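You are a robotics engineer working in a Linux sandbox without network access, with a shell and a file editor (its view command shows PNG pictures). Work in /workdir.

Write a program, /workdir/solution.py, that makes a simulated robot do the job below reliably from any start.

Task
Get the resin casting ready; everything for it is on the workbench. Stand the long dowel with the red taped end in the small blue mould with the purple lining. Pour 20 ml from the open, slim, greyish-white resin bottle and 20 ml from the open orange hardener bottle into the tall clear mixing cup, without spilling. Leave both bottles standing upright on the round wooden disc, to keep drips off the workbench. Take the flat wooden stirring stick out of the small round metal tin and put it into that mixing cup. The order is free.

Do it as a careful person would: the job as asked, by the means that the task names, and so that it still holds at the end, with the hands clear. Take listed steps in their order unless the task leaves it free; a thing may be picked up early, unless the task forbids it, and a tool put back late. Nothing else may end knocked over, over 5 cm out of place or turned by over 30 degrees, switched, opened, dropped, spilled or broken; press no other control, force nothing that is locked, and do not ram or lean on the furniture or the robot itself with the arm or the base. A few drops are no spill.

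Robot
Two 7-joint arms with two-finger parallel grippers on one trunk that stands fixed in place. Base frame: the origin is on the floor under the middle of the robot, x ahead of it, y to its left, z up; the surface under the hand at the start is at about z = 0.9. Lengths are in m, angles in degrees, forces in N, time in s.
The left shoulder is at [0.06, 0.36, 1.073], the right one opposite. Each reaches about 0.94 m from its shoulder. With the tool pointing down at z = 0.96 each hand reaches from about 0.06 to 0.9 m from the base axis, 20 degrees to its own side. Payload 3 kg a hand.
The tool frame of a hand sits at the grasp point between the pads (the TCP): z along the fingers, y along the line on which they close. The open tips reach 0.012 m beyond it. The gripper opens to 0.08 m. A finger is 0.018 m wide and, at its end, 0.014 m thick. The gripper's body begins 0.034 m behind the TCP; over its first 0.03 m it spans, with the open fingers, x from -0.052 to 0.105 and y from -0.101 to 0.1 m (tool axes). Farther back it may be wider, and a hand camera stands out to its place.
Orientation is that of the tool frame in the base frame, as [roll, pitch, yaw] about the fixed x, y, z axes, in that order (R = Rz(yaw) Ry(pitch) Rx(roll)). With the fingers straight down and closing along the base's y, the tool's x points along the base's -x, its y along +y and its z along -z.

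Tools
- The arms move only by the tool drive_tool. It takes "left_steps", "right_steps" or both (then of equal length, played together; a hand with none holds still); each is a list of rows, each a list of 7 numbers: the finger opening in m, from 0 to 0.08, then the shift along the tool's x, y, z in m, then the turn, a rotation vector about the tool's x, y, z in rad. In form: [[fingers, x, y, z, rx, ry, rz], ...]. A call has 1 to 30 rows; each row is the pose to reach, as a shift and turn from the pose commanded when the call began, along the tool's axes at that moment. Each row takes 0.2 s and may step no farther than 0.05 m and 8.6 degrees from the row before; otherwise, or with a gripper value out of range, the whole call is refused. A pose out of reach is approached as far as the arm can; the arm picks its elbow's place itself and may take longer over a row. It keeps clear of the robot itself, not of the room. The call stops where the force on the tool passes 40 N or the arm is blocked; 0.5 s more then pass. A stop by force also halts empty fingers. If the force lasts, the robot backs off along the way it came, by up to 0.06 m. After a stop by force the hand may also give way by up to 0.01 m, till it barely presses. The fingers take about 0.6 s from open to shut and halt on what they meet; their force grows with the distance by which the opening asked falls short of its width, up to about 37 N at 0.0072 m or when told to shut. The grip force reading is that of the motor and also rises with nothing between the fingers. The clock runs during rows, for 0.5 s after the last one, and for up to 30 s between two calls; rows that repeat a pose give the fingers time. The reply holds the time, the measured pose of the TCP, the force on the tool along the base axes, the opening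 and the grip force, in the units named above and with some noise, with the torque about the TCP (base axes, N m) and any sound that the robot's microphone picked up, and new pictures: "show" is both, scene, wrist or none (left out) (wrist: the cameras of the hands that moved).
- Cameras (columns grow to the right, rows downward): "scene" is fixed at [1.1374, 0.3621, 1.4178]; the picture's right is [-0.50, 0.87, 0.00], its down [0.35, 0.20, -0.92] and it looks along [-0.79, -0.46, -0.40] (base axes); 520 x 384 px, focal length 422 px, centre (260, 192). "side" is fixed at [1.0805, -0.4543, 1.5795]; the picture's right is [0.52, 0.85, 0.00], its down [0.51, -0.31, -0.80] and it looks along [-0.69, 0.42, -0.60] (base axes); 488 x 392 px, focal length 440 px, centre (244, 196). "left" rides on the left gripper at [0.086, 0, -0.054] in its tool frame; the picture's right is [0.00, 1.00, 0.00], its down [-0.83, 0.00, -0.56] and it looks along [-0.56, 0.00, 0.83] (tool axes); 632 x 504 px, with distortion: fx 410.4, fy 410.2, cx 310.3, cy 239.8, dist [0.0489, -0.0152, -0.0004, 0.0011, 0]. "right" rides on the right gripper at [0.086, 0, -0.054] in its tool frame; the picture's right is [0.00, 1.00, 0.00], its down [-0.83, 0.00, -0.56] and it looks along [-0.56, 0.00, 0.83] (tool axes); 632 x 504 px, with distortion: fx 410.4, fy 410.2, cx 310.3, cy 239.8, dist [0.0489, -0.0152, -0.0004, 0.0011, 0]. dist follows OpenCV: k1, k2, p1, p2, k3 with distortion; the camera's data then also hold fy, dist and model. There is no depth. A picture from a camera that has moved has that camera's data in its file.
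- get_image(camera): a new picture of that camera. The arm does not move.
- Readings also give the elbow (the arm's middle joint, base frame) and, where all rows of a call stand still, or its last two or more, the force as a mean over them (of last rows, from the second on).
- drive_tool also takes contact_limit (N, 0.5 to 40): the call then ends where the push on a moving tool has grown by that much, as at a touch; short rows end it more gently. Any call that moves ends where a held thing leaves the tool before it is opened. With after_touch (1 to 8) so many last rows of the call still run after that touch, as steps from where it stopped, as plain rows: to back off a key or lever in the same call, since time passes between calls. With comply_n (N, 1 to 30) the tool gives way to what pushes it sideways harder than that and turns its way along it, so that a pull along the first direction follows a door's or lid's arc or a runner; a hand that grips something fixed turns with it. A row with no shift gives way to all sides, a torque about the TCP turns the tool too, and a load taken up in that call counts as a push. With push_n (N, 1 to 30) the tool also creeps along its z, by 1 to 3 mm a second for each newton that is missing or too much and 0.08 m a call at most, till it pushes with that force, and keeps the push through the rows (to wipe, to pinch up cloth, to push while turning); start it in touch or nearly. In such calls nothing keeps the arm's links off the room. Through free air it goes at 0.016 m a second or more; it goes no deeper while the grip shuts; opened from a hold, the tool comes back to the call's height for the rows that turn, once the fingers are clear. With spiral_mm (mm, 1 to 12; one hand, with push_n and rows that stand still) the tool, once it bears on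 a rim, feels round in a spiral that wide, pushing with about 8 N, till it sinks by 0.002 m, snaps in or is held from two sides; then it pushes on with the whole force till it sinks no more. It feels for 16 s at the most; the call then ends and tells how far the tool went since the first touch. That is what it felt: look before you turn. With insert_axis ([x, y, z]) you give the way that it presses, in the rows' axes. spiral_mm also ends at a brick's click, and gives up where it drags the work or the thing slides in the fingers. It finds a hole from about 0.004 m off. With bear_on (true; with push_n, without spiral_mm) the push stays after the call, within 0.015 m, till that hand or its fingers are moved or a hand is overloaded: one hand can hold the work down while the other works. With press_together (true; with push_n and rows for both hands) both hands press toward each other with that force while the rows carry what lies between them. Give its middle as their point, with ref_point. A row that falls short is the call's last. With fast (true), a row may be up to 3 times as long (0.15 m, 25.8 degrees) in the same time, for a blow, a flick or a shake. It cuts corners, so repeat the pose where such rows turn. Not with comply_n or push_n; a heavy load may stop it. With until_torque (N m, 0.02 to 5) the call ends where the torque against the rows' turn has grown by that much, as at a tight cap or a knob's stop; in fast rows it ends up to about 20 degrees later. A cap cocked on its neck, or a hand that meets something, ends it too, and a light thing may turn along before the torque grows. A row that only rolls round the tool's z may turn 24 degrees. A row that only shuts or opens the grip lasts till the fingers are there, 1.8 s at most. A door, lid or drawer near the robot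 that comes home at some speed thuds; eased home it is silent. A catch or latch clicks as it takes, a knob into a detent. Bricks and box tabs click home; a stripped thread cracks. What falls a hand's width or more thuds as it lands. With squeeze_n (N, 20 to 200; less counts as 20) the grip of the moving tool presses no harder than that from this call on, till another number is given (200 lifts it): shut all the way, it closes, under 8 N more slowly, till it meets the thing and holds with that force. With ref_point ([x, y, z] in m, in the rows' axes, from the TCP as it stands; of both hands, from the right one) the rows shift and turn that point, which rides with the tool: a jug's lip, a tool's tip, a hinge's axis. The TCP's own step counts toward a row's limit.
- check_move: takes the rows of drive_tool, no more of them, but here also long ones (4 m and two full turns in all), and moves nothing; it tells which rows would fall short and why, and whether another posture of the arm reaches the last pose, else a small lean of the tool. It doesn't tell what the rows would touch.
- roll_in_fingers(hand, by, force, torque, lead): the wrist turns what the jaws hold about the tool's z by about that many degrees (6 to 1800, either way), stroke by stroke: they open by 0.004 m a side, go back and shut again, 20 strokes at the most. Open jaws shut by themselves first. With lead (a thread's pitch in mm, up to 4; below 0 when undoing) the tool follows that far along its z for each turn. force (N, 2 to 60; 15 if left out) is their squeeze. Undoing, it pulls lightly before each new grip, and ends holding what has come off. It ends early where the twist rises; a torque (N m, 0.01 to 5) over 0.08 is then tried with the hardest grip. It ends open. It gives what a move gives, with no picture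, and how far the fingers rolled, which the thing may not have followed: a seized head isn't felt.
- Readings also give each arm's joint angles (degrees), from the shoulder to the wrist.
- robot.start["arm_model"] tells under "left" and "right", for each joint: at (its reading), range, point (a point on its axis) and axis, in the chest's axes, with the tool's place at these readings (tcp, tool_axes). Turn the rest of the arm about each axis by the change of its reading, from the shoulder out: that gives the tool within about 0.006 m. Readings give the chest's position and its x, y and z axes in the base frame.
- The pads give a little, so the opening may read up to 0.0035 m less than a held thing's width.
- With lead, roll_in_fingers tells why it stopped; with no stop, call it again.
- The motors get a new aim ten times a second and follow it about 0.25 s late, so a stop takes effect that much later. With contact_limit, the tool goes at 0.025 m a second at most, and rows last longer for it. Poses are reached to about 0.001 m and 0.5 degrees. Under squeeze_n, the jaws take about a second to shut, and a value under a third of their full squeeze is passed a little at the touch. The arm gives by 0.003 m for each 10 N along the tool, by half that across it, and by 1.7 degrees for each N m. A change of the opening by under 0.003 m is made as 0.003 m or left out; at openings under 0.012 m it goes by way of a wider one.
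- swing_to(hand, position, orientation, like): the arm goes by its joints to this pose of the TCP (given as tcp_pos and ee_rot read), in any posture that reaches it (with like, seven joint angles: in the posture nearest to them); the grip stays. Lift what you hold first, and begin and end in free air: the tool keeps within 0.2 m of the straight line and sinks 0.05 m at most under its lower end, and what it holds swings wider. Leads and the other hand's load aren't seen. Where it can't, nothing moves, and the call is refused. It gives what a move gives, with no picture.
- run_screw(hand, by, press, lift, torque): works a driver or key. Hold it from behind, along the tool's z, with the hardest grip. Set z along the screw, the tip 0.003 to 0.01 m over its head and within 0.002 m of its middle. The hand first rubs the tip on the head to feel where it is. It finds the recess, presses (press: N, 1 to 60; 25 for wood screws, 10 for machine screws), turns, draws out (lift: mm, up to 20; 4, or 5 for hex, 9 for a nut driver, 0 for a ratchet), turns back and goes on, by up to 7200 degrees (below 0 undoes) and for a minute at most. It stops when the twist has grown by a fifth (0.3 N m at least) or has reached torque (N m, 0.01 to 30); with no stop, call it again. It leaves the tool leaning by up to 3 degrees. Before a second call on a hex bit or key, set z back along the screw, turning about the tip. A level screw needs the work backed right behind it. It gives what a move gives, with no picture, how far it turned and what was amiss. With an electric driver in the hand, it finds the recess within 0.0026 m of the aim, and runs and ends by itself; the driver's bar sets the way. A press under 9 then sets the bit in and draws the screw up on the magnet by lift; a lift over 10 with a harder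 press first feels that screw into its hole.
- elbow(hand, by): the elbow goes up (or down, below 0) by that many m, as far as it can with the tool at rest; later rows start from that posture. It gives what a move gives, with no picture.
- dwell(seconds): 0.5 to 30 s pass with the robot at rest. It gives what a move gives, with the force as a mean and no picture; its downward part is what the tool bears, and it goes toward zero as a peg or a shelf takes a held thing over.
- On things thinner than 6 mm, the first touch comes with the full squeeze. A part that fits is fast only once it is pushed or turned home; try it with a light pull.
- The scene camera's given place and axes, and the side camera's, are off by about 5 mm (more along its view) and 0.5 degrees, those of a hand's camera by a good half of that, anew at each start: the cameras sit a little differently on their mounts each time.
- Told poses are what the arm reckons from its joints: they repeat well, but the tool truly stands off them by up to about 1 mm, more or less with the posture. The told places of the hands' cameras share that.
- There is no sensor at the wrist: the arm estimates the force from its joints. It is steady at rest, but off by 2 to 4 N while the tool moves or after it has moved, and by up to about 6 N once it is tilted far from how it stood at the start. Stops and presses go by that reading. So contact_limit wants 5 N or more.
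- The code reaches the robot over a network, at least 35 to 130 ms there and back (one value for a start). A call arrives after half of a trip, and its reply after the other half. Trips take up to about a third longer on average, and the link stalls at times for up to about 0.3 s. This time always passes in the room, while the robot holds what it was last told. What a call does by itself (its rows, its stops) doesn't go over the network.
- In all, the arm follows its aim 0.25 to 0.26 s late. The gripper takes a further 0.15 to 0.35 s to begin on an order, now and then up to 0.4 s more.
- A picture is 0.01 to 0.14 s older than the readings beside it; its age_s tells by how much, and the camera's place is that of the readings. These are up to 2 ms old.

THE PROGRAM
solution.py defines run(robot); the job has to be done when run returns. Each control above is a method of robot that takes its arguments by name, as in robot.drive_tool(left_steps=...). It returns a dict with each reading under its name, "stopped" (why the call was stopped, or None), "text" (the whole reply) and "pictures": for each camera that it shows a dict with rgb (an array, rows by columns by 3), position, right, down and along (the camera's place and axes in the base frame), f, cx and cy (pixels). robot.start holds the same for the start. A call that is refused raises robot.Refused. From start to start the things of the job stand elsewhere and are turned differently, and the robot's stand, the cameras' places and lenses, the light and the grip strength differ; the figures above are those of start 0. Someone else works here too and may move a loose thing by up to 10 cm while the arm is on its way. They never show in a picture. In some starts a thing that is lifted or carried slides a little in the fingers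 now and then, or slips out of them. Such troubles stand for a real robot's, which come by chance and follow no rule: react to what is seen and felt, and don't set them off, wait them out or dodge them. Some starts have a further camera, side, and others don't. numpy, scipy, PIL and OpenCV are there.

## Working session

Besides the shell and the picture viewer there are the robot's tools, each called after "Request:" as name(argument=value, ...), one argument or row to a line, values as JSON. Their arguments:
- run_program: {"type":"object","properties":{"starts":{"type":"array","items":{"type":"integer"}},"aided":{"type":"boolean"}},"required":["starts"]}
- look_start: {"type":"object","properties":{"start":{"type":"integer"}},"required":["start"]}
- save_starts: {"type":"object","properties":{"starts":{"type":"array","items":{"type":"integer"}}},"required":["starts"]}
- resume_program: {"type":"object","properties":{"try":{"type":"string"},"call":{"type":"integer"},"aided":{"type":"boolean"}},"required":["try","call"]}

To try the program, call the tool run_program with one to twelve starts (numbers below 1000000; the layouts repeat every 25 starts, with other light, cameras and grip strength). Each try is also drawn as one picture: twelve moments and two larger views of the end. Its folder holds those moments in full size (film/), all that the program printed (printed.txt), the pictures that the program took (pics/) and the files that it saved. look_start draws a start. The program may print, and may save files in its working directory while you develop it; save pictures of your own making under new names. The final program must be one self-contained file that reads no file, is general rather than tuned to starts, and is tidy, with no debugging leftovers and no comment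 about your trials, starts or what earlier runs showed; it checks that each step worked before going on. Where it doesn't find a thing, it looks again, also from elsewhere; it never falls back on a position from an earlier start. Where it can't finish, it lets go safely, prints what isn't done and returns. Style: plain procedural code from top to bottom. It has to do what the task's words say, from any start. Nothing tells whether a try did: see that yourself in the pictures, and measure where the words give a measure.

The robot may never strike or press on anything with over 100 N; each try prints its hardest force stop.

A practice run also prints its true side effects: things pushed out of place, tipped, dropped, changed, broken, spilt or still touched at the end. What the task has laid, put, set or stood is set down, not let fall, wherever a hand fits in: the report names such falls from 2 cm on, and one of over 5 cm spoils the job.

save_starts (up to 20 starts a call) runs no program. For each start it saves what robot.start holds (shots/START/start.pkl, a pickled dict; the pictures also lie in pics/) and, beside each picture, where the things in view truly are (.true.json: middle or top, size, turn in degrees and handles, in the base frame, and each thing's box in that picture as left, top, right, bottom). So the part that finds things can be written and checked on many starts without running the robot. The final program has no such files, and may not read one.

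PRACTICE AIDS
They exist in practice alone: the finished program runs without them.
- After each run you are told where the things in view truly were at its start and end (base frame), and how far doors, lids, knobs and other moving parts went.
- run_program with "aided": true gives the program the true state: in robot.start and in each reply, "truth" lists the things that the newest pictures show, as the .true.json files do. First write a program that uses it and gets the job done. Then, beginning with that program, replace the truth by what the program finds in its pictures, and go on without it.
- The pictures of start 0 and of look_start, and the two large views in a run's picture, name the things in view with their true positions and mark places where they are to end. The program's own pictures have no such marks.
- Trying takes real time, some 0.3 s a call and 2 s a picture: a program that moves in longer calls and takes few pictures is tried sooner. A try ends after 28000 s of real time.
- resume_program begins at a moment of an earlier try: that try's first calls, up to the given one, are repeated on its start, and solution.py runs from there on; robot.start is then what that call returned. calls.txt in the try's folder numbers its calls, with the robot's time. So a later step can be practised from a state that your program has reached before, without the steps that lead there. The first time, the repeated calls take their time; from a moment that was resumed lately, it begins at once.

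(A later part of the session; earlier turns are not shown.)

```bash
cd /workdir; cat > lay.py <<'E'
import json,pickle,glob,sys,numpy as np
S=sorted(int(p.split('/')[1]) for p in glob.glob('shots/*/start.pkl'))
T={}
for s in S:
    d=pickle.load(open(f'shots/{s}/start.pkl','rb'))
    t=json.load(open(f'shots/{s}/pics/000_scene.true.json'))['things']
    T[s]=t
    print(s,d['left_tcp_pos'],d['left_ee_rot'],d['right_tcp_pos'],d['right_ee_rot'],d['chest position'],list(d['pictures']),d['pictures']['scene']['position'],d['pictures']['scene']['rgb'].shape,d['pictures']['left']['rgb'].shape,d['pictures']['left']['f'])
names=[]
for s in S:
    for o in T[s]:
        if o['name'] not in names: names.append(o['name'])
for n in names:
    print(n)
    for s in S:
        for o in T[s]:
            if o['name']==n: print('  ',s,o['centre'],o.get('size'),o.get('yaw'),o.get('tilt'),o.get('foot_top_z'))
E
python3 lay.py
```

```text
0 [0.506, 0.1741, 1.3319] [179.9, 0.0, 180.0] [0.6082, -0.3285, 1.2447] [-180.0, -0.1, -180.0] [0.0, -0.0, 1.0729] ['scene', 'right', 'left', 'side'] [1.1374 0.3621 1.4178] (384, 520, 3) (504, 632, 3) 410.4
1 [0.638, 0.2452, 1.2537] [180.0, 0.0, 180.0] [0.5297, -0.1532, 1.2538] [-180.0, 0.0, -179.9] [0.0001, -0.0, 1.073] ['scene', 'right', 'left', 'side'] [ 0.952  -0.7875  1.4072] (384, 520, 3) (504, 632, 3) 410.4
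2 [0.5644, 0.1287, 1.2892] [-180.0, -0.1, -179.7] [0.6288, -0.2879, 1.277] [-180.0, 0.0, 180.0] [-0.0001, 0.0001, 1.0731] ['scene', 'right', 'left', 'side'] [-0.0454  0.8835  1.3646] (384, 520, 3) (504, 632, 3) 410.4
3 [0.4683, 0.1269, 1.321] [180.0, 0.0, -179.9] [0.4247, -0.2352, 1.3237] [180.0, 0.0, 179.9] [-0.0, 0.0, 1.073] ['scene', 'right', 'left', 'side'] [ 0.0241 -0.9346  1.3752] (384, 520, 3) (504, 632, 3) 410.4
4 [0.5131, 0.2548, 1.2486] [179.9, -0.1, -179.9] [0.5028, -0.1985, 1.2809] [-180.0, 0.0, 180.0] [0.0002, 0.0001, 1.0731] ['scene', 'right', 'left', 'side'] [0.8991 0.6514 1.4537] (384, 520, 3) (504, 632, 3) 410.4
5 [0.4924, 0.147, 1.3125] [-180.0, 0.0, 180.0] [0.5836, -0.222, 1.2321] [180.0, 0.0, -179.9] [-0.0001, 0.0, 1.0732] ['scene', 'right', 'left', 'side'] [ 0.1801 -0.921   1.4841] (384, 520, 3) (504, 632, 3) 410.4
6 [0.5088, 0.2196, 1.3253] [-180.0, 0.0, -180.0] [0.5881, -0.1749, 1.2827] [-180.0, 0.0, 180.0] [0.0002, 0.0, 1.0731] ['scene', 'right', 'left', 'side'] [ 1.0978 -0.6939  1.2609] (384, 520, 3) (504, 632, 3) 410.4
7 [0.6032, 0.1943, 1.2467] [179.9, -0.1, -179.9] [0.5227, -0.1787, 1.2772] [-180.0, 0.0, 180.0] [0.0, 0.0001, 1.073] ['scene', 'right', 'left', 'side'] [1.2028 0.3032 1.4123] (384, 520, 3) (504, 632, 3) 410.4
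8 [0.4726, 0.1094, 1.2931] [-180.0, 0.0, -180.0] [0.5793, -0.3184, 1.2812] [180.0, -0.1, 179.9] [0.0001, -0.0, 1.073] ['scene', 'right', 'left', 'side'] [ 0.9881 -0.802   1.4285] (384, 520, 3) (504, 632, 3) 410.4
9 [0.4709, 0.1153, 1.2528] [180.0, -0.1, -180.0] [0.4747, -0.3136, 1.2631] [-180.0, 0.0, 180.0] [0.0001, -0.0002, 1.073] ['scene', 'right', 'left', 'side'] [ 0.6747 -1.3173  1.4291] (384, 520, 3) (504, 632, 3) 410.4
10 [0.5314, 0.1224, 1.3348] [180.0, 0.0, -180.0] [0.5928, -0.257, 1.2825] [-180.0, 0.0, -179.9] [0.0001, -0.0002, 1.0729] ['scene', 'right', 'left', 'side'] [1.1224 0.3719 1.4633] (384, 520, 3) (504, 632, 3) 410.4
11 [0.4595, 0.1563, 1.2807] [180.0, 0.0, -179.9] [0.5575, -0.3057, 1.3299] [-180.0, 0.0, 180.0] [-0.0, -0.0001, 1.073] ['scene', 'right', 'left', 'side'] [ 0.265  -1.0503  1.4696] (384, 520, 3) (504, 632, 3) 410.4
12 [0.5335, 0.1016, 1.3257] [-180.0, 0.0, -180.0] [0.4421, -0.2623, 1.2314] [-180.0, -0.2, -179.9] [0.0002, -0.0, 1.0729] ['scene', 'right', 'left', 'side'] [0.1944 0.7639 1.4059] (384, 520, 3) (504, 632, 3) 410.4
13 [0.5735, 0.2303, 1.3] [-180.0, 0.0, -179.9] [0.4885, -0.2446, 1.2721] [-180.0, 0.1, -179.9] [-0.0, 0.0001, 1.0728] ['scene', 'right', 'left', 'side'] [1.1792 0.6193 1.5136] (384, 520, 3) (504, 632, 3) 410.4
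14 [0.5616, 0.2886, 1.2331] [-180.0, 0.0, -180.0] [0.5428, -0.1784, 1.2914] [180.0, 0.0, -180.0] [0.0002, -0.0, 1.0731] ['scene', 'right', 'left', 'side'] [1.187  0.5476 1.5101] (384, 520, 3) (504, 632, 3) 410.4
taped dowel
   0 [0.362, 0.282, 0.903] [0.24, 0.007, 0.007] -7.0 0 [0.9, 0.907]
   1 [0.412, 0.332, 0.903] [0.24, 0.007, 0.007] -7.0 0 [0.9, 0.907]
   2 [0.341, 0.451, 0.903] [0.24, 0.007, 0.007] -153.0 0 [0.9, 0.907]
   3 [0.507, 0.319, 0.903] [0.24, 0.007, 0.007] -91.0 0 [0.9, 0.907]
   4 [0.556, 0.29, 0.903] [0.24, 0.007, 0.007] 179.0 0 [0.9, 0.907]
   5 [0.362, 0.282, 0.903] [0.24, 0.007, 0.007] -7.0 0 [0.9, 0.907]
   6 [0.412, 0.332, 0.903] [0.24, 0.007, 0.007] -7.0 0 [0.9, 0.907]
   7 [0.362, 0.282, 0.903] [0.24, 0.007, 0.007] -7.0 0 [0.9, 0.907]
   8 [0.412, 0.282, 0.903] [0.24, 0.007, 0.007] -7.0 0 [0.9, 0.907]
   9 [0.399, 0.25, 0.903] [0.24, 0.007, 0.007] -176.0 0 [0.9, 0.907]
   10 [0.383, 0.31, 0.903] [0.24, 0.007, 0.007] 2.0 0 [0.9, 0.907]
   11 [0.329, 0.229, 0.903] [0.24, 0.007, 0.007] -176.0 0 [0.9, 0.907]
   12 [0.362, 0.232, 0.903] [0.24, 0.007, 0.007] -7.0 0 [0.9, 0.907]
   13 [0.327, 0.476, 0.903] [0.24, 0.007, 0.007] -4.0 0 [0.9, 0.907]
   14 [0.443, 0.496, 0.903] [0.24, 0.007, 0.007] -160.0 0 [0.9, 0.907]
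silicone mould
   0 [0.398, 0.103, 0.931] [0.048, 0.048, 0.038] 90.0 0 [0.912, 0.95]
   1 [0.448, 0.153, 0.931] [0.048, 0.048, 0.038] 90.0 0 [0.912, 0.95]
   2 [0.397, 0.054, 0.931] [0.048, 0.048, 0.038] 90.0 0 [0.912, 0.95]
   3 [0.398, 0.053, 0.931] [0.048, 0.048, 0.038] 90.0 0 [0.912, 0.95]
   4 [0.398, 0.103, 0.931] [0.048, 0.048, 0.038] 90.0 0 [0.912, 0.95]
   5 [0.397, 0.104, 0.931] [0.048, 0.048, 0.038] 90.0 0 [0.912, 0.95]
   6 [0.447, 0.154, 0.931] [0.048, 0.048, 0.038] 90.0 0 [0.912, 0.95]
   7 [0.397, 0.104, 0.931] [0.048, 0.048, 0.038] 90.0 0 [0.912, 0.95]
   8 [0.447, 0.104, 0.931] [0.048, 0.048, 0.038] 90.0 0 [0.912, 0.95]
   9 [0.397, 0.054, 0.931] [0.048, 0.048, 0.038] 90.0 0 [0.912, 0.95]
   10 [0.397, 0.104, 0.931] [0.048, 0.048, 0.038] 90.0 0 [0.912, 0.95]
   11 [0.397, 0.054, 0.931] [0.048, 0.048, 0.038] 90.0 0 [0.912, 0.95]
   12 [0.398, 0.053, 0.931] [0.048, 0.048, 0.038] 90.0 0 [0.912, 0.95]
   13 [0.397, 0.104, 0.931] [0.048, 0.048, 0.038] 90.0 0 [0.912, 0.95]
   14 [0.398, 0.103, 0.931] [0.048, 0.048, 0.038] 90.0 0 [0.912, 0.95]
resin bottle
   0 [0.436, -0.185, 0.96] [0.042, 0.042, 0.12] 2.0 0 [0.9, 1.019]
   1 [0.48, -0.1, 0.96] [0.042, 0.042, 0.12] 90.0 0 [0.9, 1.019]
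   2 [0.39, -0.2, 0.96] [0.042, 0.042, 0.12] -14.0 0 [0.9, 1.019]
   3 [0.489, -0.223, 0.96] [0.042, 0.042, 0.12] -160.0 0 [0.9, 1.019]
   4 [0.396, -0.176, 0.96] [0.042, 0.042, 0.12] -65.0 0 [0.9, 1.019]
   5 [0.603, -0.283, 0.96] [0.042, 0.042, 0.12] 155.0 0 [0.9, 1.019]
   6 [0.399, -0.112, 0.96] [0.042, 0.042, 0.12] 63.0 0 [0.9, 1.019]
   7 [0.491, -0.124, 0.96] [0.042, 0.042, 0.12] -95.0 0 [0.9, 1.019]
   8 [0.672, -0.254, 0.96] [0.042, 0.042, 0.12] 173.0 0 [0.9, 1.019]
   9 [0.51, -0.32, 0.96] [0.042, 0.042, 0.12] 179.0 0 [0.9, 1.019]
   10 [0.528, -0.356, 0.96] [0.042, 0.042, 0.12] -69.0 0 [0.9, 1.019]
   11 [0.5, -0.22, 0.96] [0.042, 0.042, 0.12] 121.0 0 [0.9, 1.019]
   12 [0.59, -0.229, 0.96] [0.042, 0.042, 0.12] 179.0 0 [0.9, 1.019]
   13 [0.465, -0.177, 0.96] [0.042, 0.042, 0.12] -128.0 0 [0.9, 1.019]
   14 [0.53, -0.015, 0.96] [0.042, 0.042, 0.12] 177.0 0 [0.9, 1.019]
mixing cup
   0 [0.623, -0.085, 0.947] [0.074, 0.073, 0.095] 90.0 0 [0.9, 0.995]
   1 [0.609, -0.012, 0.947] [0.074, 0.073, 0.095] 63.0 0 [0.9, 0.995]
   2 [0.59, -0.132, 0.947] [0.074, 0.073, 0.095] -138.0 0 [0.9, 0.995]
   3 [0.717, -0.12, 0.947] [0.074, 0.073, 0.095] 100.0 0 [0.9, 0.995]
   4 [0.687, -0.055, 0.947] [0.074, 0.073, 0.095] 74.0 0 [0.9, 0.995]
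   5 [0.565, -0.042, 0.947] [0.074, 0.073, 0.095] -175.0 0 [0.9, 0.995]
   6 [0.636, -0.034, 0.947] [0.074, 0.073, 0.095] 24.0 0 [0.9, 0.995]
   7 [0.69, -0.022, 0.947] [0.074, 0.073, 0.095] 29.0 0 [0.9, 0.995]
   8 [0.615, -0.093, 0.947] [0.074, 0.073, 0.095] 80.0 0 [0.9, 0.995]
   9 [0.74, -0.106, 0.947] [0.074, 0.073, 0.095] 99.0 0 [0.9, 0.995]
   10 [0.513, -0.078, 0.947] [0.074, 0.073, 0.095] 21.0 0 [0.9, 0.995]
   11 [0.654, -0.186, 0.947] [0.074, 0.073, 0.095] 21.0 0 [0.9, 0.995]
   12 [0.635, -0.078, 0.947] [0.074, 0.073, 0.095] 28.0 0 [0.9, 0.995]
   13 [0.737, -0.038, 0.947] [0.074, 0.073, 0.095] -70.0 0 [0.9, 0.995]
   14 [0.663, -0.102, 0.947] [0.074, 0.073, 0.095] -64.0 0 [0.9, 0.995]
round table top
   0 [0.4, -0.337, 0.909] [0.22, 0.22, 0.018] -4.0 0 [0.9, 0.918]
   1 [0.413, -0.275, 0.909] [0.22, 0.22, 0.018] 105.0 0 [0.9, 0.918]
   2 [0.459, -0.443, 0.909] [0.22, 0.22, 0.018] -94.0 0 [0.9, 0.918]
   3 [0.373, -0.419, 0.909] [0.22, 0.22, 0.018] 42.0 0 [0.9, 0.918]
   4 [0.382, -0.347, 0.909] [0.22, 0.22, 0.018] -176.0 0 [0.9, 0.918]
   5 [0.359, -0.38, 0.909] [0.22, 0.22, 0.018] 90.0 0 [0.9, 0.918]
   6 [0.45, -0.303, 0.909] [0.22, 0.22, 0.018] 75.0 0 [0.9, 0.918]
   7 [0.355, -0.291, 0.909] [0.22, 0.22, 0.018] -93.0 0 [0.9, 0.918]
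   8 [0.476, -0.361, 0.909] [0.22, 0.22, 0.018] 135.0 0 [0.9, 0.918]
   9 [0.33, -0.378, 0.909] [0.22, 0.22, 0.018] 2.0 0 [0.9, 0.918]
   10 [0.324, -0.397, 0.909] [0.22, 0.22, 0.018] -86.0 0 [0.9, 0.918]
   11 [0.41, -0.447, 0.909] [0.22, 0.22, 0.018] 79.0 0 [0.9, 0.918]
   12 [0.394, -0.39, 0.909] [0.22, 0.22, 0.018] -89.0 0 [0.9, 0.918]
   13 [0.386, -0.384, 0.909] [0.22, 0.22, 0.018] -122.0 0 [0.9, 0.918]
   14 [0.362, -0.366, 0.909] [0.22, 0.22, 0.018] -42.0 0 [0.9, 0.918]
hardener bottle
   0 [0.629, -0.399, 0.96] [0.042, 0.042, 0.12] -150.0 0 [0.9, 1.019]
   1 [0.802, -0.121, 0.96] [0.042, 0.042, 0.12] 33.0 0 [0.9, 1.019]
   2 [0.811, -0.186, 0.96] [0.042, 0.042, 0.12] 7.0 0 [0.9, 1.019]
   3 [0.603, -0.372, 0.96] [0.042, 0.042, 0.12] 99.0 0 [0.9, 1.019]
   4 [0.782, -0.134, 0.96] [0.042, 0.042, 0.12] -72.0 0 [0.9, 1.019]
   5 [0.667, -0.029, 0.96] [0.042, 0.042, 0.12] 39.0 0 [0.9, 1.019]
   6 [0.744, -0.086, 0.96] [0.042, 0.042, 0.12] 15.0 0 [0.9, 1.019]
   7 [0.694, -0.228, 0.96] [0.042, 0.042, 0.12] -32.0 0 [0.9, 1.019]
   8 [0.682, -0.369, 0.96] [0.042, 0.042, 0.12] 70.0 0 [0.9, 1.019]
   9 [0.498, -0.07, 0.96] [0.042, 0.042, 0.12] -125.0 0 [0.9, 1.019]
   10 [0.667, -0.018, 0.96] [0.042, 0.042, 0.12] 160.0 0 [0.9, 1.019]
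   11 [0.672, -0.039, 0.96] [0.042, 0.042, 0.12] -174.0 0 [0.9, 1.019]
   12 [0.799, -0.223, 0.96] [0.042, 0.042, 0.12] -50.0 0 [0.9, 1.019]
   13 [0.62, -0.269, 0.96] [0.042, 0.042, 0.12] -35.0 0 [0.9, 1.019]
   14 [0.682, 0.037, 0.96] [0.042, 0.042, 0.12] 162.0 0 [0.9, 1.019]
stirring stick
   0 [0.571, 0.231, 0.954] [0.114, 0.01, 0.002] 85.0 63 [0.904, 1.005]
   1 [0.621, 0.281, 0.954] [0.114, 0.01, 0.002] 85.0 63 [0.904, 1.005]
   2 [0.571, 0.181, 0.954] [0.114, 0.01, 0.002] 85.0 63 [0.904, 1.005]
   3 [0.571, 0.181, 0.954] [0.114, 0.01, 0.002] 85.0 63 [0.904, 1.005]
   4 [0.571, 0.231, 0.954] [0.114, 0.01, 0.002] 85.0 63 [0.904, 1.005]
   5 [0.571, 0.231, 0.954] [0.114, 0.01, 0.002] 85.0 63 [0.904, 1.005]
   6 [0.621, 0.281, 0.954] [0.114, 0.01, 0.002] 85.0 63 [0.904, 1.005]
   7 [0.571, 0.231, 0.954] [0.114, 0.01, 0.002] 85.0 63 [0.904, 1.005]
   8 [0.621, 0.231, 0.954] [0.114, 0.01, 0.002] 85.0 63 [0.904, 1.005]
   9 [0.571, 0.181, 0.954] [0.114, 0.01, 0.002] 85.0 63 [0.904, 1.005]
   10 [0.571, 0.231, 0.954] [0.114, 0.01, 0.002] 85.0 63 [0.904, 1.005]
   11 [0.571, 0.181, 0.954] [0.114, 0.01, 0.002] 85.0 63 [0.904, 1.005]
   12 [0.571, 0.181, 0.954] [0.114, 0.01, 0.002] 85.0 63 [0.904, 1.005]
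   13 [0.571, 0.231, 0.954] [0.114, 0.01, 0.002] 85.0 63 [0.904, 1.005]
   14 [0.571, 0.231, 0.954] [0.114, 0.01, 0.002] 85.0 63 [0.904, 1.005]
bottle cap
   0 [0.7, -0.3, 0.908] [0.027, 0.027, 0.016] 90.0 0 [0.9, 0.916]
   0 [0.7, -0.37, 0.908] [0.027, 0.027, 0.016] 90.0 0 [0.9, 0.916]
   2 [0.7, -0.35, 0.908] [0.027, 0.027, 0.016] 90.0 0 [0.9, 0.916]
   2 [0.7, -0.42, 0.908] [0.027, 0.027, 0.016] 90.0 0 [0.9, 0.916]
   5 [0.7, -0.3, 0.908] [0.027, 0.027, 0.016] 90.0 0 [0.9, 0.916]
   5 [0.7, -0.37, 0.908] [0.027, 0.027, 0.016] 90.0 0 [0.9, 0.916]
   6 [0.75, -0.25, 0.908] [0.027, 0.027, 0.016] 90.0 0 [0.9, 0.916]
   6 [0.75, -0.32, 0.908] [0.027, 0.027, 0.016] 90.0 0 [0.9, 0.916]
   8 [0.75, -0.3, 0.908] [0.027, 0.027, 0.016] 90.0 0 [0.9, 0.916]
   8 [0.75, -0.37, 0.908] [0.027, 0.027, 0.016] 90.0 0 [0.9, 0.916]
   10 [0.7, -0.3, 0.908] [0.027, 0.027, 0.016] 90.0 0 [0.9, 0.916]
   10 [0.7, -0.37, 0.908] [0.027, 0.027, 0.016] 90.0 0 [0.9, 0.916]
   12 [0.7, -0.35, 0.908] [0.027, 0.027, 0.016] 90.0 0 [0.9, 0.916]
   13 [0.7, -0.3, 0.908] [0.027, 0.027, 0.016] 90.0 0 [0.9, 0.916]
resin box lid
   0 [0.424, 0.379, 1.042] None None None None
   1 [0.474, 0.429, 1.042] None None None None
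   2 [0.424, 0.329, 1.042] None None None None
   3 [0.424, 0.329, 1.042] None None None None
   4 [0.424, 0.379, 1.042] None None None None
   5 [0.424, 0.379, 1.042] None None None None
   6 [0.474, 0.429, 1.042] None None None None
   7 [0.424, 0.379, 1.042] None None None None
   8 [0.474, 0.379, 1.042] None None None None
   9 [0.424, 0.329, 1.042] None None None None
   10 [0.424, 0.379, 1.042] None None None None
   11 [0.424, 0.329, 1.042] None None None None
   12 [0.424, 0.329, 1.042] None None None None
   13 [0.424, 0.379, 1.042] None None None None
   14 [0.424, 0.379, 1.042] None None None None
putty scrap
   0 [0.636, -0.194, 0.901] [0.02, 0.007, 0.002] 62.0 0 [0.9, 0.902]
   1 [0.686, -0.144, 0.901] [0.02, 0.007, 0.002] 62.0 0 [0.9, 0.902]
   2 [0.636, -0.244, 0.901] [0.02, 0.007, 0.002] 62.0 0 [0.9, 0.902]
   4 [0.636, -0.194, 0.901] [0.02, 0.007, 0.002] 62.0 0 [0.9, 0.902]
   5 [0.636, -0.194, 0.901] [0.02, 0.007, 0.002] 62.0 0 [0.9, 0.902]
   6 [0.686, -0.144, 0.901] [0.02, 0.007, 0.002] 62.0 0 [0.9, 0.902]
   7 [0.636, -0.194, 0.901] [0.02, 0.007, 0.002] 62.0 0 [0.9, 0.902]
   10 [0.636, -0.194, 0.901] [0.02, 0.007, 0.002] 62.0 0 [0.9, 0.902]
   11 [0.636, -0.244, 0.901] [0.02, 0.007, 0.002] 62.0 0 [0.9, 0.902]
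   12 [0.636, -0.244, 0.901] [0.02, 0.007, 0.002] 62.0 0 [0.9, 0.902]
   13 [0.636, -0.194, 0.901] [0.02, 0.007, 0.002] 62.0 0 [0.9, 0.902]
   14 [0.636, -0.194, 0.901] [0.02, 0.007, 0.002] 62.0 0 [0.9, 0.902]
masking tape
   0 [0.65, -0.5, 0.917] [0.112, 0.112, 0.034] 90.0 0 [0.9, 0.934]
stick tin
   0 [0.56, 0.22, 0.934] [0.054, 0.054, 0.068] 90.0 0 [0.9, 0.968]
   1 [0.61, 0.27, 0.934] [0.054, 0.054, 0.068] 90.0 0 [0.9, 0.968]
   2 [0.56, 0.17, 0.934] [0.054, 0.054, 0.068] 90.0 0 [0.9, 0.968]
   3 [0.56, 0.17, 0.934] [0.054, 0.054, 0.068] 90.0 0 [0.9, 0.968]
   4 [0.56, 0.22, 0.934] [0.054, 0.054, 0.068] 90.0 0 [0.9, 0.968]
   5 [0.56, 0.22, 0.934] [0.054, 0.054, 0.068] 90.0 0 [0.9, 0.968]
   6 [0.61, 0.27, 0.934] [0.054, 0.054, 0.068] 90.0 0 [0.9, 0.968]
   7 [0.56, 0.22, 0.934] [0.054, 0.054, 0.068] 90.0 0 [0.9, 0.968]
   8 [0.61, 0.22, 0.934] [0.054, 0.054, 0.068] 90.0 0 [0.9, 0.968]
   9 [0.56, 0.17, 0.934] [0.054, 0.054, 0.068] 90.0 0 [0.9, 0.968]
   10 [0.56, 0.22, 0.934] [0.054, 0.054, 0.068] 90.0 0 [0.9, 0.968]
   11 [0.56, 0.17, 0.934] [0.054, 0.054, 0.068] 90.0 0 [0.9, 0.968]
   12 [0.56, 0.17, 0.934] [0.054, 0.054, 0.068] 90.0 0 [0.9, 0.968]
   13 [0.56, 0.22, 0.934] [0.054, 0.054, 0.068] 90.0 0 [0.9, 0.968]
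   14 [0.56, 0.22, 0.934] [0.054, 0.054, 0.068] 90.0 0 [0.9, 0.968]
putty plug
   0 [0.771, 0.145, 1.007] [0.035, 0.034, 0.026] 90.0 0 [0.994, 1.02]
   1 [0.82, 0.195, 1.007] [0.035, 0.034, 0.026] 90.0 0 [0.994, 1.02]
   2 [0.77, 0.095, 1.007] [0.035, 0.034, 0.026] 90.0 0 [0.994, 1.02]
   3 [0.771, 0.095, 1.007] [0.035, 0.034, 0.026] 90.0 0 [0.994, 1.02]
   4 [0.771, 0.145, 1.007] [0.035, 0.034, 0.026] 90.0 0 [0.994, 1.02]
   5 [0.77, 0.145, 1.007] [0.035, 0.034, 0.026] 90.0 0 [0.994, 1.02]
   7 [0.77, 0.145, 1.007] [0.035, 0.034, 0.026] 90.0 0 [0.994, 1.02]
   9 [0.77, 0.095, 1.007] [0.035, 0.034, 0.026] 90.0 0 [0.994, 1.02]
   10 [0.77, 0.145, 1.007] [0.035, 0.034, 0.026] 90.0 0 [0.994, 1.02]
   11 [0.77, 0.095, 1.007] [0.035, 0.034, 0.026] 90.0 0 [0.994, 1.02]
   12 [0.771, 0.095, 1.007] [0.035, 0.034, 0.026] 90.0 0 [0.994, 1.02]
   13 [0.77, 0.145, 1.007] [0.035, 0.034, 0.026] 90.0 0 [0.994, 1.02]
   14 [0.771, 0.145, 1.007] [0.035, 0.034, 0.026] 90.0 0 [0.994, 1.02]
measuring cup
   0 [0.569, 0.132, 0.916] [0.042, 0.042, 0.032] -120.0 0 [0.9, 0.932]
   1 [0.619, 0.182, 0.916] [0.042, 0.042, 0.032] -120.0 0 [0.9, 0.932]
   1 [0.625, 0.114, 0.916] [0.042, 0.042, 0.032] 110.0 0 [0.9, 0.932]
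   2 [0.568, 0.082, 0.916] [0.042, 0.042, 0.032] -120.0 0 [0.9, 0.932]
   2 [0.574, 0.014, 0.916] [0.042, 0.042, 0.032] 110.0 0 [0.9, 0.932]
   3 [0.569, 0.082, 0.916] [0.042, 0.042, 0.032] -120.0 0 [0.9, 0.932]
   3 [0.575, 0.014, 0.916] [0.042, 0.042, 0.032] 110.0 0 [0.9, 0.932]
   4 [0.569, 0.132, 0.916] [0.042, 0.042, 0.032] -120.0 0 [0.9, 0.932]
   4 [0.575, 0.064, 0.916] [0.042, 0.042, 0.032] 110.0 0 [0.9, 0.932]
   5 [0.568, 0.132, 0.916] [0.042, 0.042, 0.032] -120.0 0 [0.9, 0.932]
   6 [0.618, 0.182, 0.916] [0.042, 0.042, 0.032] -120.0 0 [0.9, 0.932]
   7 [0.568, 0.132, 0.916] [0.042, 0.042, 0.032] -120.0 0 [0.9, 0.932]
   7 [0.574, 0.064, 0.916] [0.042, 0.042, 0.032] 110.0 0 [0.9, 0.932]
   8 [0.618, 0.132, 0.916] [0.042, 0.042, 0.032] -120.0 0 [0.9, 0.932]
   8 [0.624, 0.064, 0.916] [0.042, 0.042, 0.032] 110.0 0 [0.9, 0.932]
   9 [0.568, 0.082, 0.916] [0.042, 0.042, 0.032] -120.0 0 [0.9, 0.932]
   9 [0.574, 0.014, 0.916] [0.042, 0.042, 0.032] 110.0 0 [0.9, 0.932]
   10 [0.568, 0.132, 0.916] [0.042, 0.042, 0.032] -120.0 0 [0.9, 0.932]
   10 [0.574, 0.064, 0.916] [0.042, 0.042, 0.032] 110.0 0 [0.9, 0.932]
   11 [0.568, 0.082, 0.916] [0.042, 0.042, 0.032] -120.0 0 [0.9, 0.932]
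   11 [0.574, 0.014, 0.916] [0.042, 0.042, 0.032] 110.0 0 [0.9, 0.932]
   12 [0.569, 0.082, 0.916] [0.042, 0.042, 0.032] -120.0 0 [0.9, 0.932]
   12 [0.575, 0.014, 0.916] [0.042, 0.042, 0.032] 110.0 0 [0.9, 0.932]
   13 [0.568, 0.132, 0.916] [0.042, 0.042, 0.032] -120.0 0 [0.9, 0.932]
   13 [0.574, 0.064, 0.916] [0.042, 0.042, 0.032] 110.0 0 [0.9, 0.932]
   14 [0.569, 0.132, 0.916] [0.042, 0.042, 0.032] -120.0 0 [0.9, 0.932]
   14 [0.575, 0.064, 0.916] [0.042, 0.042, 0.032] 110.0 0 [0.9, 0.932]
crumpled cling film
   0 [0.398, 0.098, 0.918] None None None None
   3 [0.398, 0.048, 0.918] None None None None
   4 [0.398, 0.098, 0.918] None None None None
   5 [0.398, 0.099, 0.918] None None None None
   6 [0.448, 0.149, 0.918] None None None None
   8 [0.448, 0.099, 0.918] None None None None
   9 [0.398, 0.049, 0.918] None None None None
   10 [0.398, 0.099, 0.918] None None None None
   11 [0.398, 0.049, 0.918] None None None None
   12 [0.398, 0.048, 0.918] None None None None
vase
   1 [0.82, 0.195, 0.96] [0.1, 0.098, 0.119] 90.0 0 [0.9, 1.019]
   2 [0.77, 0.095, 0.96] [0.1, 0.098, 0.119] 90.0 0 [0.9, 1.019]
   7 [0.77, 0.145, 0.96] [0.1, 0.098, 0.119] 90.0 0 [0.9, 1.019]
   13 [0.77, 0.145, 0.96] [0.1, 0.098, 0.119] 90.0 0 [0.9, 1.019]
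   14 [0.771, 0.145, 0.96] [0.1, 0.098, 0.119] 90.0 0 [0.9, 1.019]
resin box
   1 [0.473, 0.429, 0.963] [0.088, 0.046, 0.127] 60.0 0 [0.9, 1.027]
   3 [0.423, 0.329, 0.963] [0.088, 0.046, 0.127] 60.0 0 [0.9, 1.027]
   4 [0.423, 0.379, 0.963] [0.088, 0.046, 0.127] 60.0 0 [0.9, 1.027]
   6 [0.473, 0.43, 0.963] [0.088, 0.046, 0.127] 60.0 0 [0.9, 1.027]
   7 [0.423, 0.38, 0.963] [0.088, 0.046, 0.127] 60.0 0 [0.9, 1.027]
   9 [0.423, 0.33, 0.963] [0.088, 0.046, 0.127] 60.0 0 [0.9, 1.027]
   11 [0.423, 0.33, 0.963] [0.088, 0.046, 0.127] 60.0 0 [0.9, 1.027]
   13 [0.423, 0.38, 0.963] [0.088, 0.046, 0.127] 60.0 0 [0.9, 1.027]
   14 [0.423, 0.379, 0.963] [0.088, 0.046, 0.127] 60.0 0 [0.9, 1.027]
plywood offcut
   1 [0.465, 0.191, 0.906] [0.175, 0.13, 0.012] 94.0 0 [0.9, 0.912]
   3 [0.415, 0.091, 0.906] [0.175, 0.13, 0.012] 94.0 0 [0.9, 0.912]
   4 [0.415, 0.141, 0.906] [0.175, 0.13, 0.012] 94.0 0 [0.9, 0.912]
   5 [0.414, 0.141, 0.906] [0.175, 0.13, 0.012] 94.0 0 [0.9, 0.912]
   6 [0.464, 0.191, 0.906] [0.175, 0.13, 0.012] 94.0 0 [0.9, 0.912]
   7 [0.414, 0.141, 0.906] [0.175, 0.13, 0.012] 94.0 0 [0.9, 0.912]
   8 [0.464, 0.141, 0.906] [0.175, 0.13, 0.012] 94.0 0 [0.9, 0.912]
   9 [0.414, 0.091, 0.906] [0.175, 0.13, 0.012] 94.0 0 [0.9, 0.912]
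   11 [0.414, 0.091, 0.906] [0.175, 0.13, 0.012] 94.0 0 [0.9, 0.912]
   12 [0.415, 0.091, 0.906] [0.175, 0.13, 0.012] 94.0 0 [0.9, 0.912]
   14 [0.415, 0.141, 0.906] [0.175, 0.13, 0.012] 94.0 0 [0.9, 0.912]
wood splint
   8 [0.393, 0.034, 0.902] [0.042, 0.006, 0.002] 94.0 0 [0.901, 0.903]
   9 [0.343, -0.016, 0.902] [0.042, 0.006, 0.002] 94.0 0 [0.901, 0.903]
```

```bash
cd /workdir; cat > mont.py <<'E'
import pickle,sys,numpy as np,cv2
cam=sys.argv[1]; S=[int(a) for a in sys.argv[2].split(',')]
ims=[]
for s in S:
    d=pickle.load(open(f'shots/{s}/start.pkl','rb'))
    if cam not in d['pictures']: continue
    im=d['pictures'][cam]['rgb'][:,:,::-1].copy()
    im=cv2.resize(im,(640,480),interpolation=cv2.INTER_CUBIC)
    cv2.putText(im,str(s),(5,25),0,0.9,(0,255,255),2); ims.append(im)
while len(ims)%3: ims.append(ims[0]*0)
cv2.imwrite('/tmp/m.png',np.vstack([np.hstack(ims[i:i+3]) for i in range(0,len(ims),3)]))
E
python3 mont.py scene 0,1,2,3,4,5,6,7,8
```

```text
(no output)
```

View /tmp/m.png

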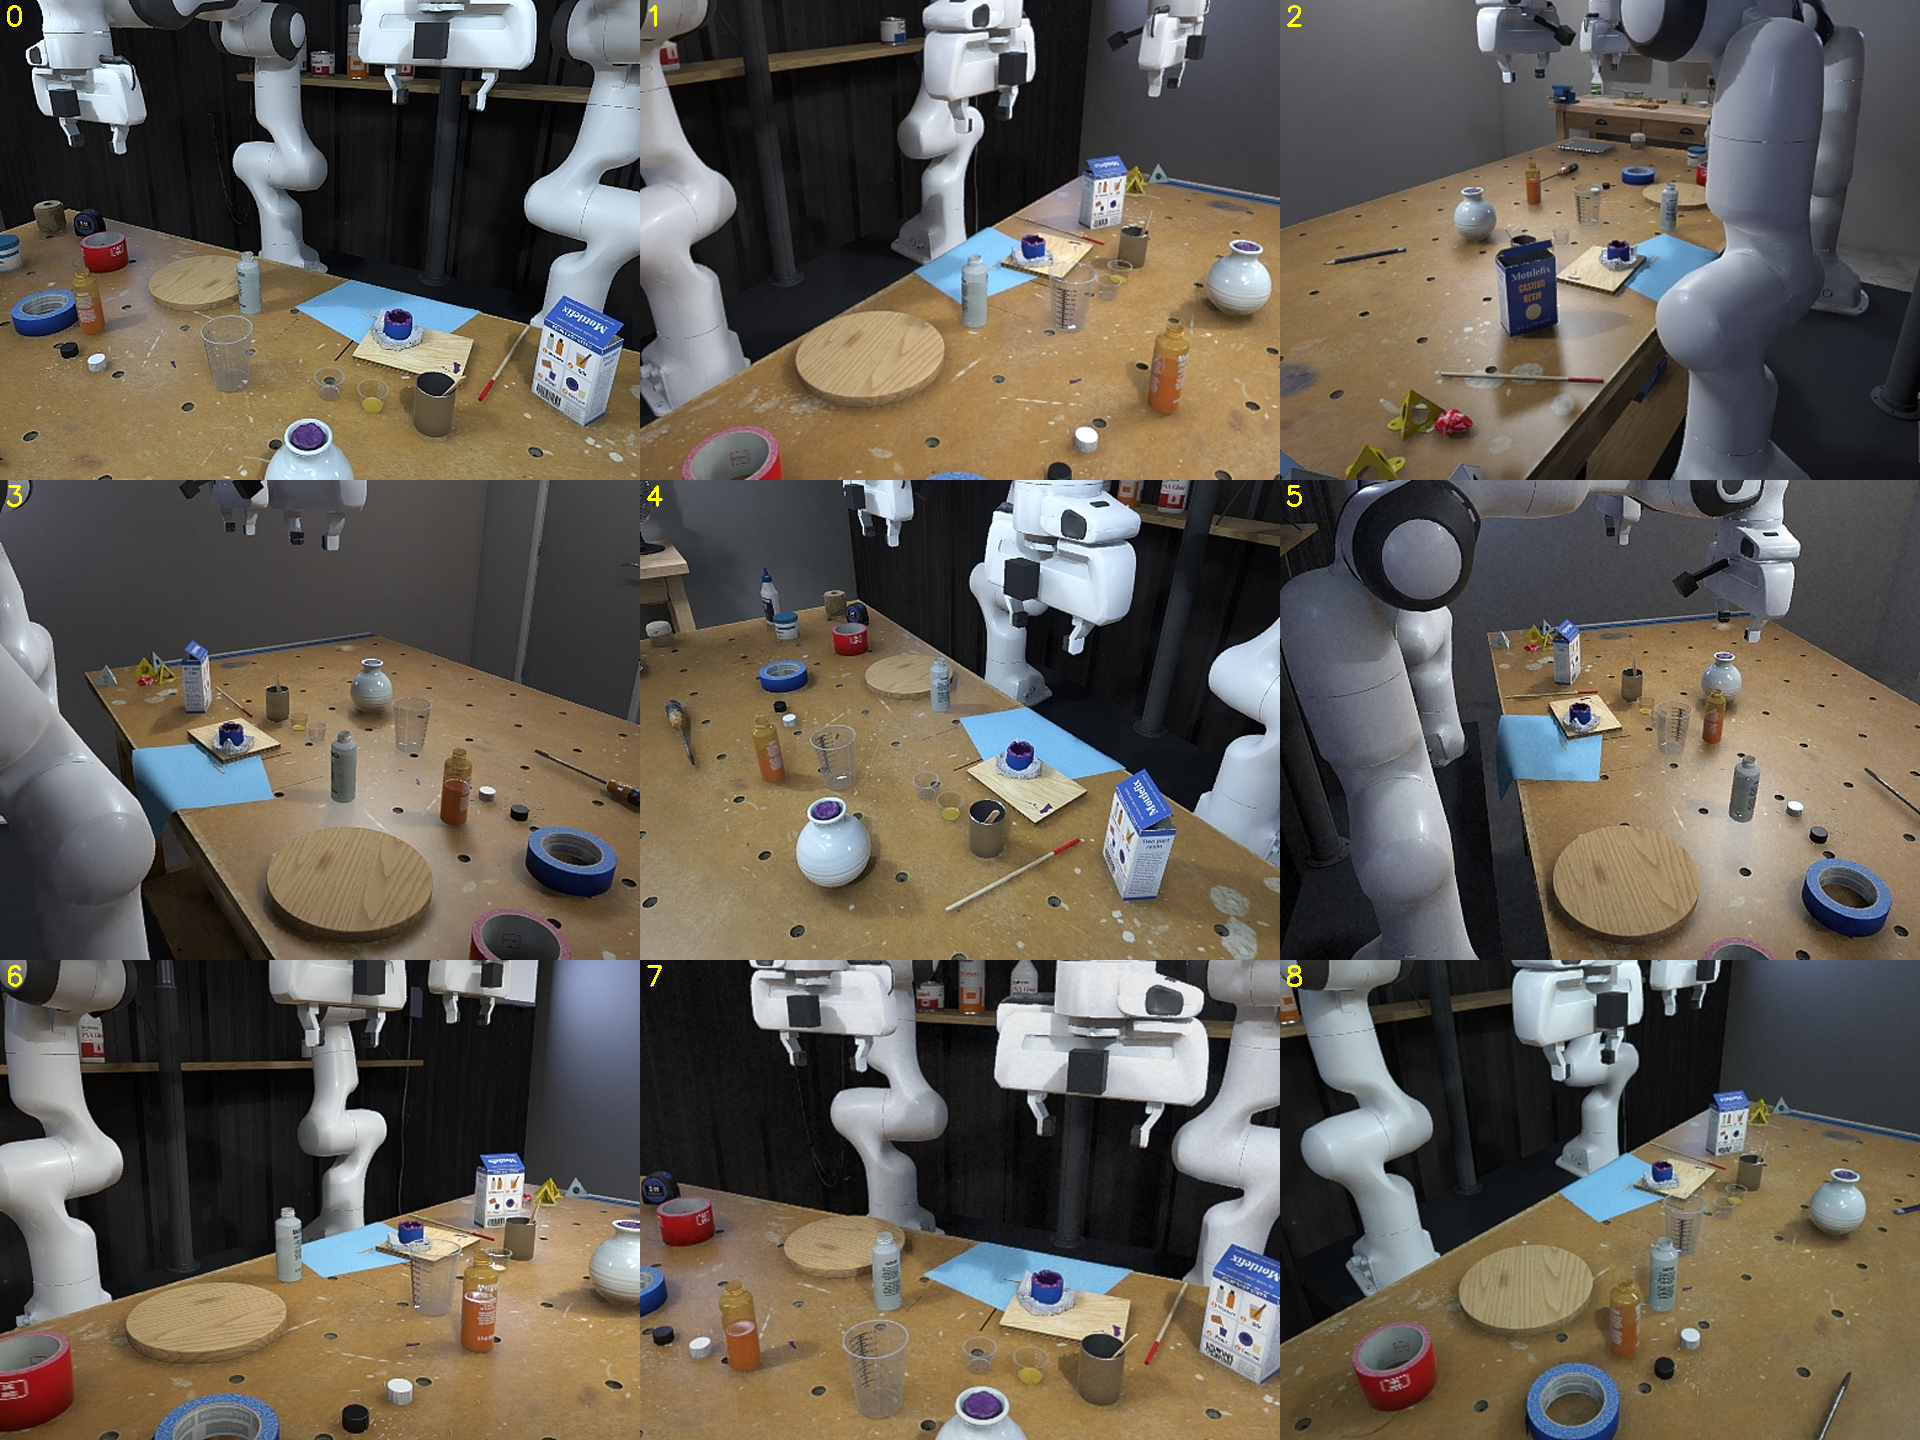

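```bash
cd /workdir; cat > crops.py <<'E'
import pickle,sys,json,numpy as np,cv2,glob
name=sys.argv[1]; N=int(sys.argv[2]) if len(sys.argv)>2 else 24
out=[]
for s in sorted(int(p.split('/')[1]) for p in glob.glob('shots/*/start.pkl')):
    d=pickle.load(open(f'shots/{s}/start.pkl','rb'))
    for cam,p in d['pictures'].items():
        for o in json.load(open(f'shots/{s}/pics/000_{cam}.true.json'))['things']:
            if o['name']==name and 'box' in o:
                l,t,r,b=o['box']; H,W=p['rgb'].shape[:2]
                if l<0 or t<0 or r>W or b>H: continue
                m=max(r-l,b-t)*0.65; cx,cy=(l+r)/2,(t+b)/2
                M=np.array([[150/m,0,150-cx*150/m],[0,150/m,150-cy*150/m]])
                im=cv2.warpAffine(p['rgb'][:,:,::-1],M,(300,300),flags=cv2.INTER_CUBIC)
                cv2.putText(im,f'{s} {cam}',(3,18),0,0.6,(0,255,255),2); out.append((m,im))
out.sort(key=lambda a:-a[0]); ims=[o[1] for o in out[:N]]
while len(ims)%6: ims.append(ims[0]*0)
cv2.imwrite(f'/tmp/c_{name.split()[0]}.png',np.vstack([np.hstack(ims[i:i+6]) for i in range(0,len(ims),6)]))
E
python3 crops.py "resin bottle" 18; python3 crops.py "hardener bottle" 18; python3 crops.py "mixing cup" 12;python3 crops.py "silicone mould" 12; python3 crops.py "stirring stick" 12
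```

```text
(no output)
```

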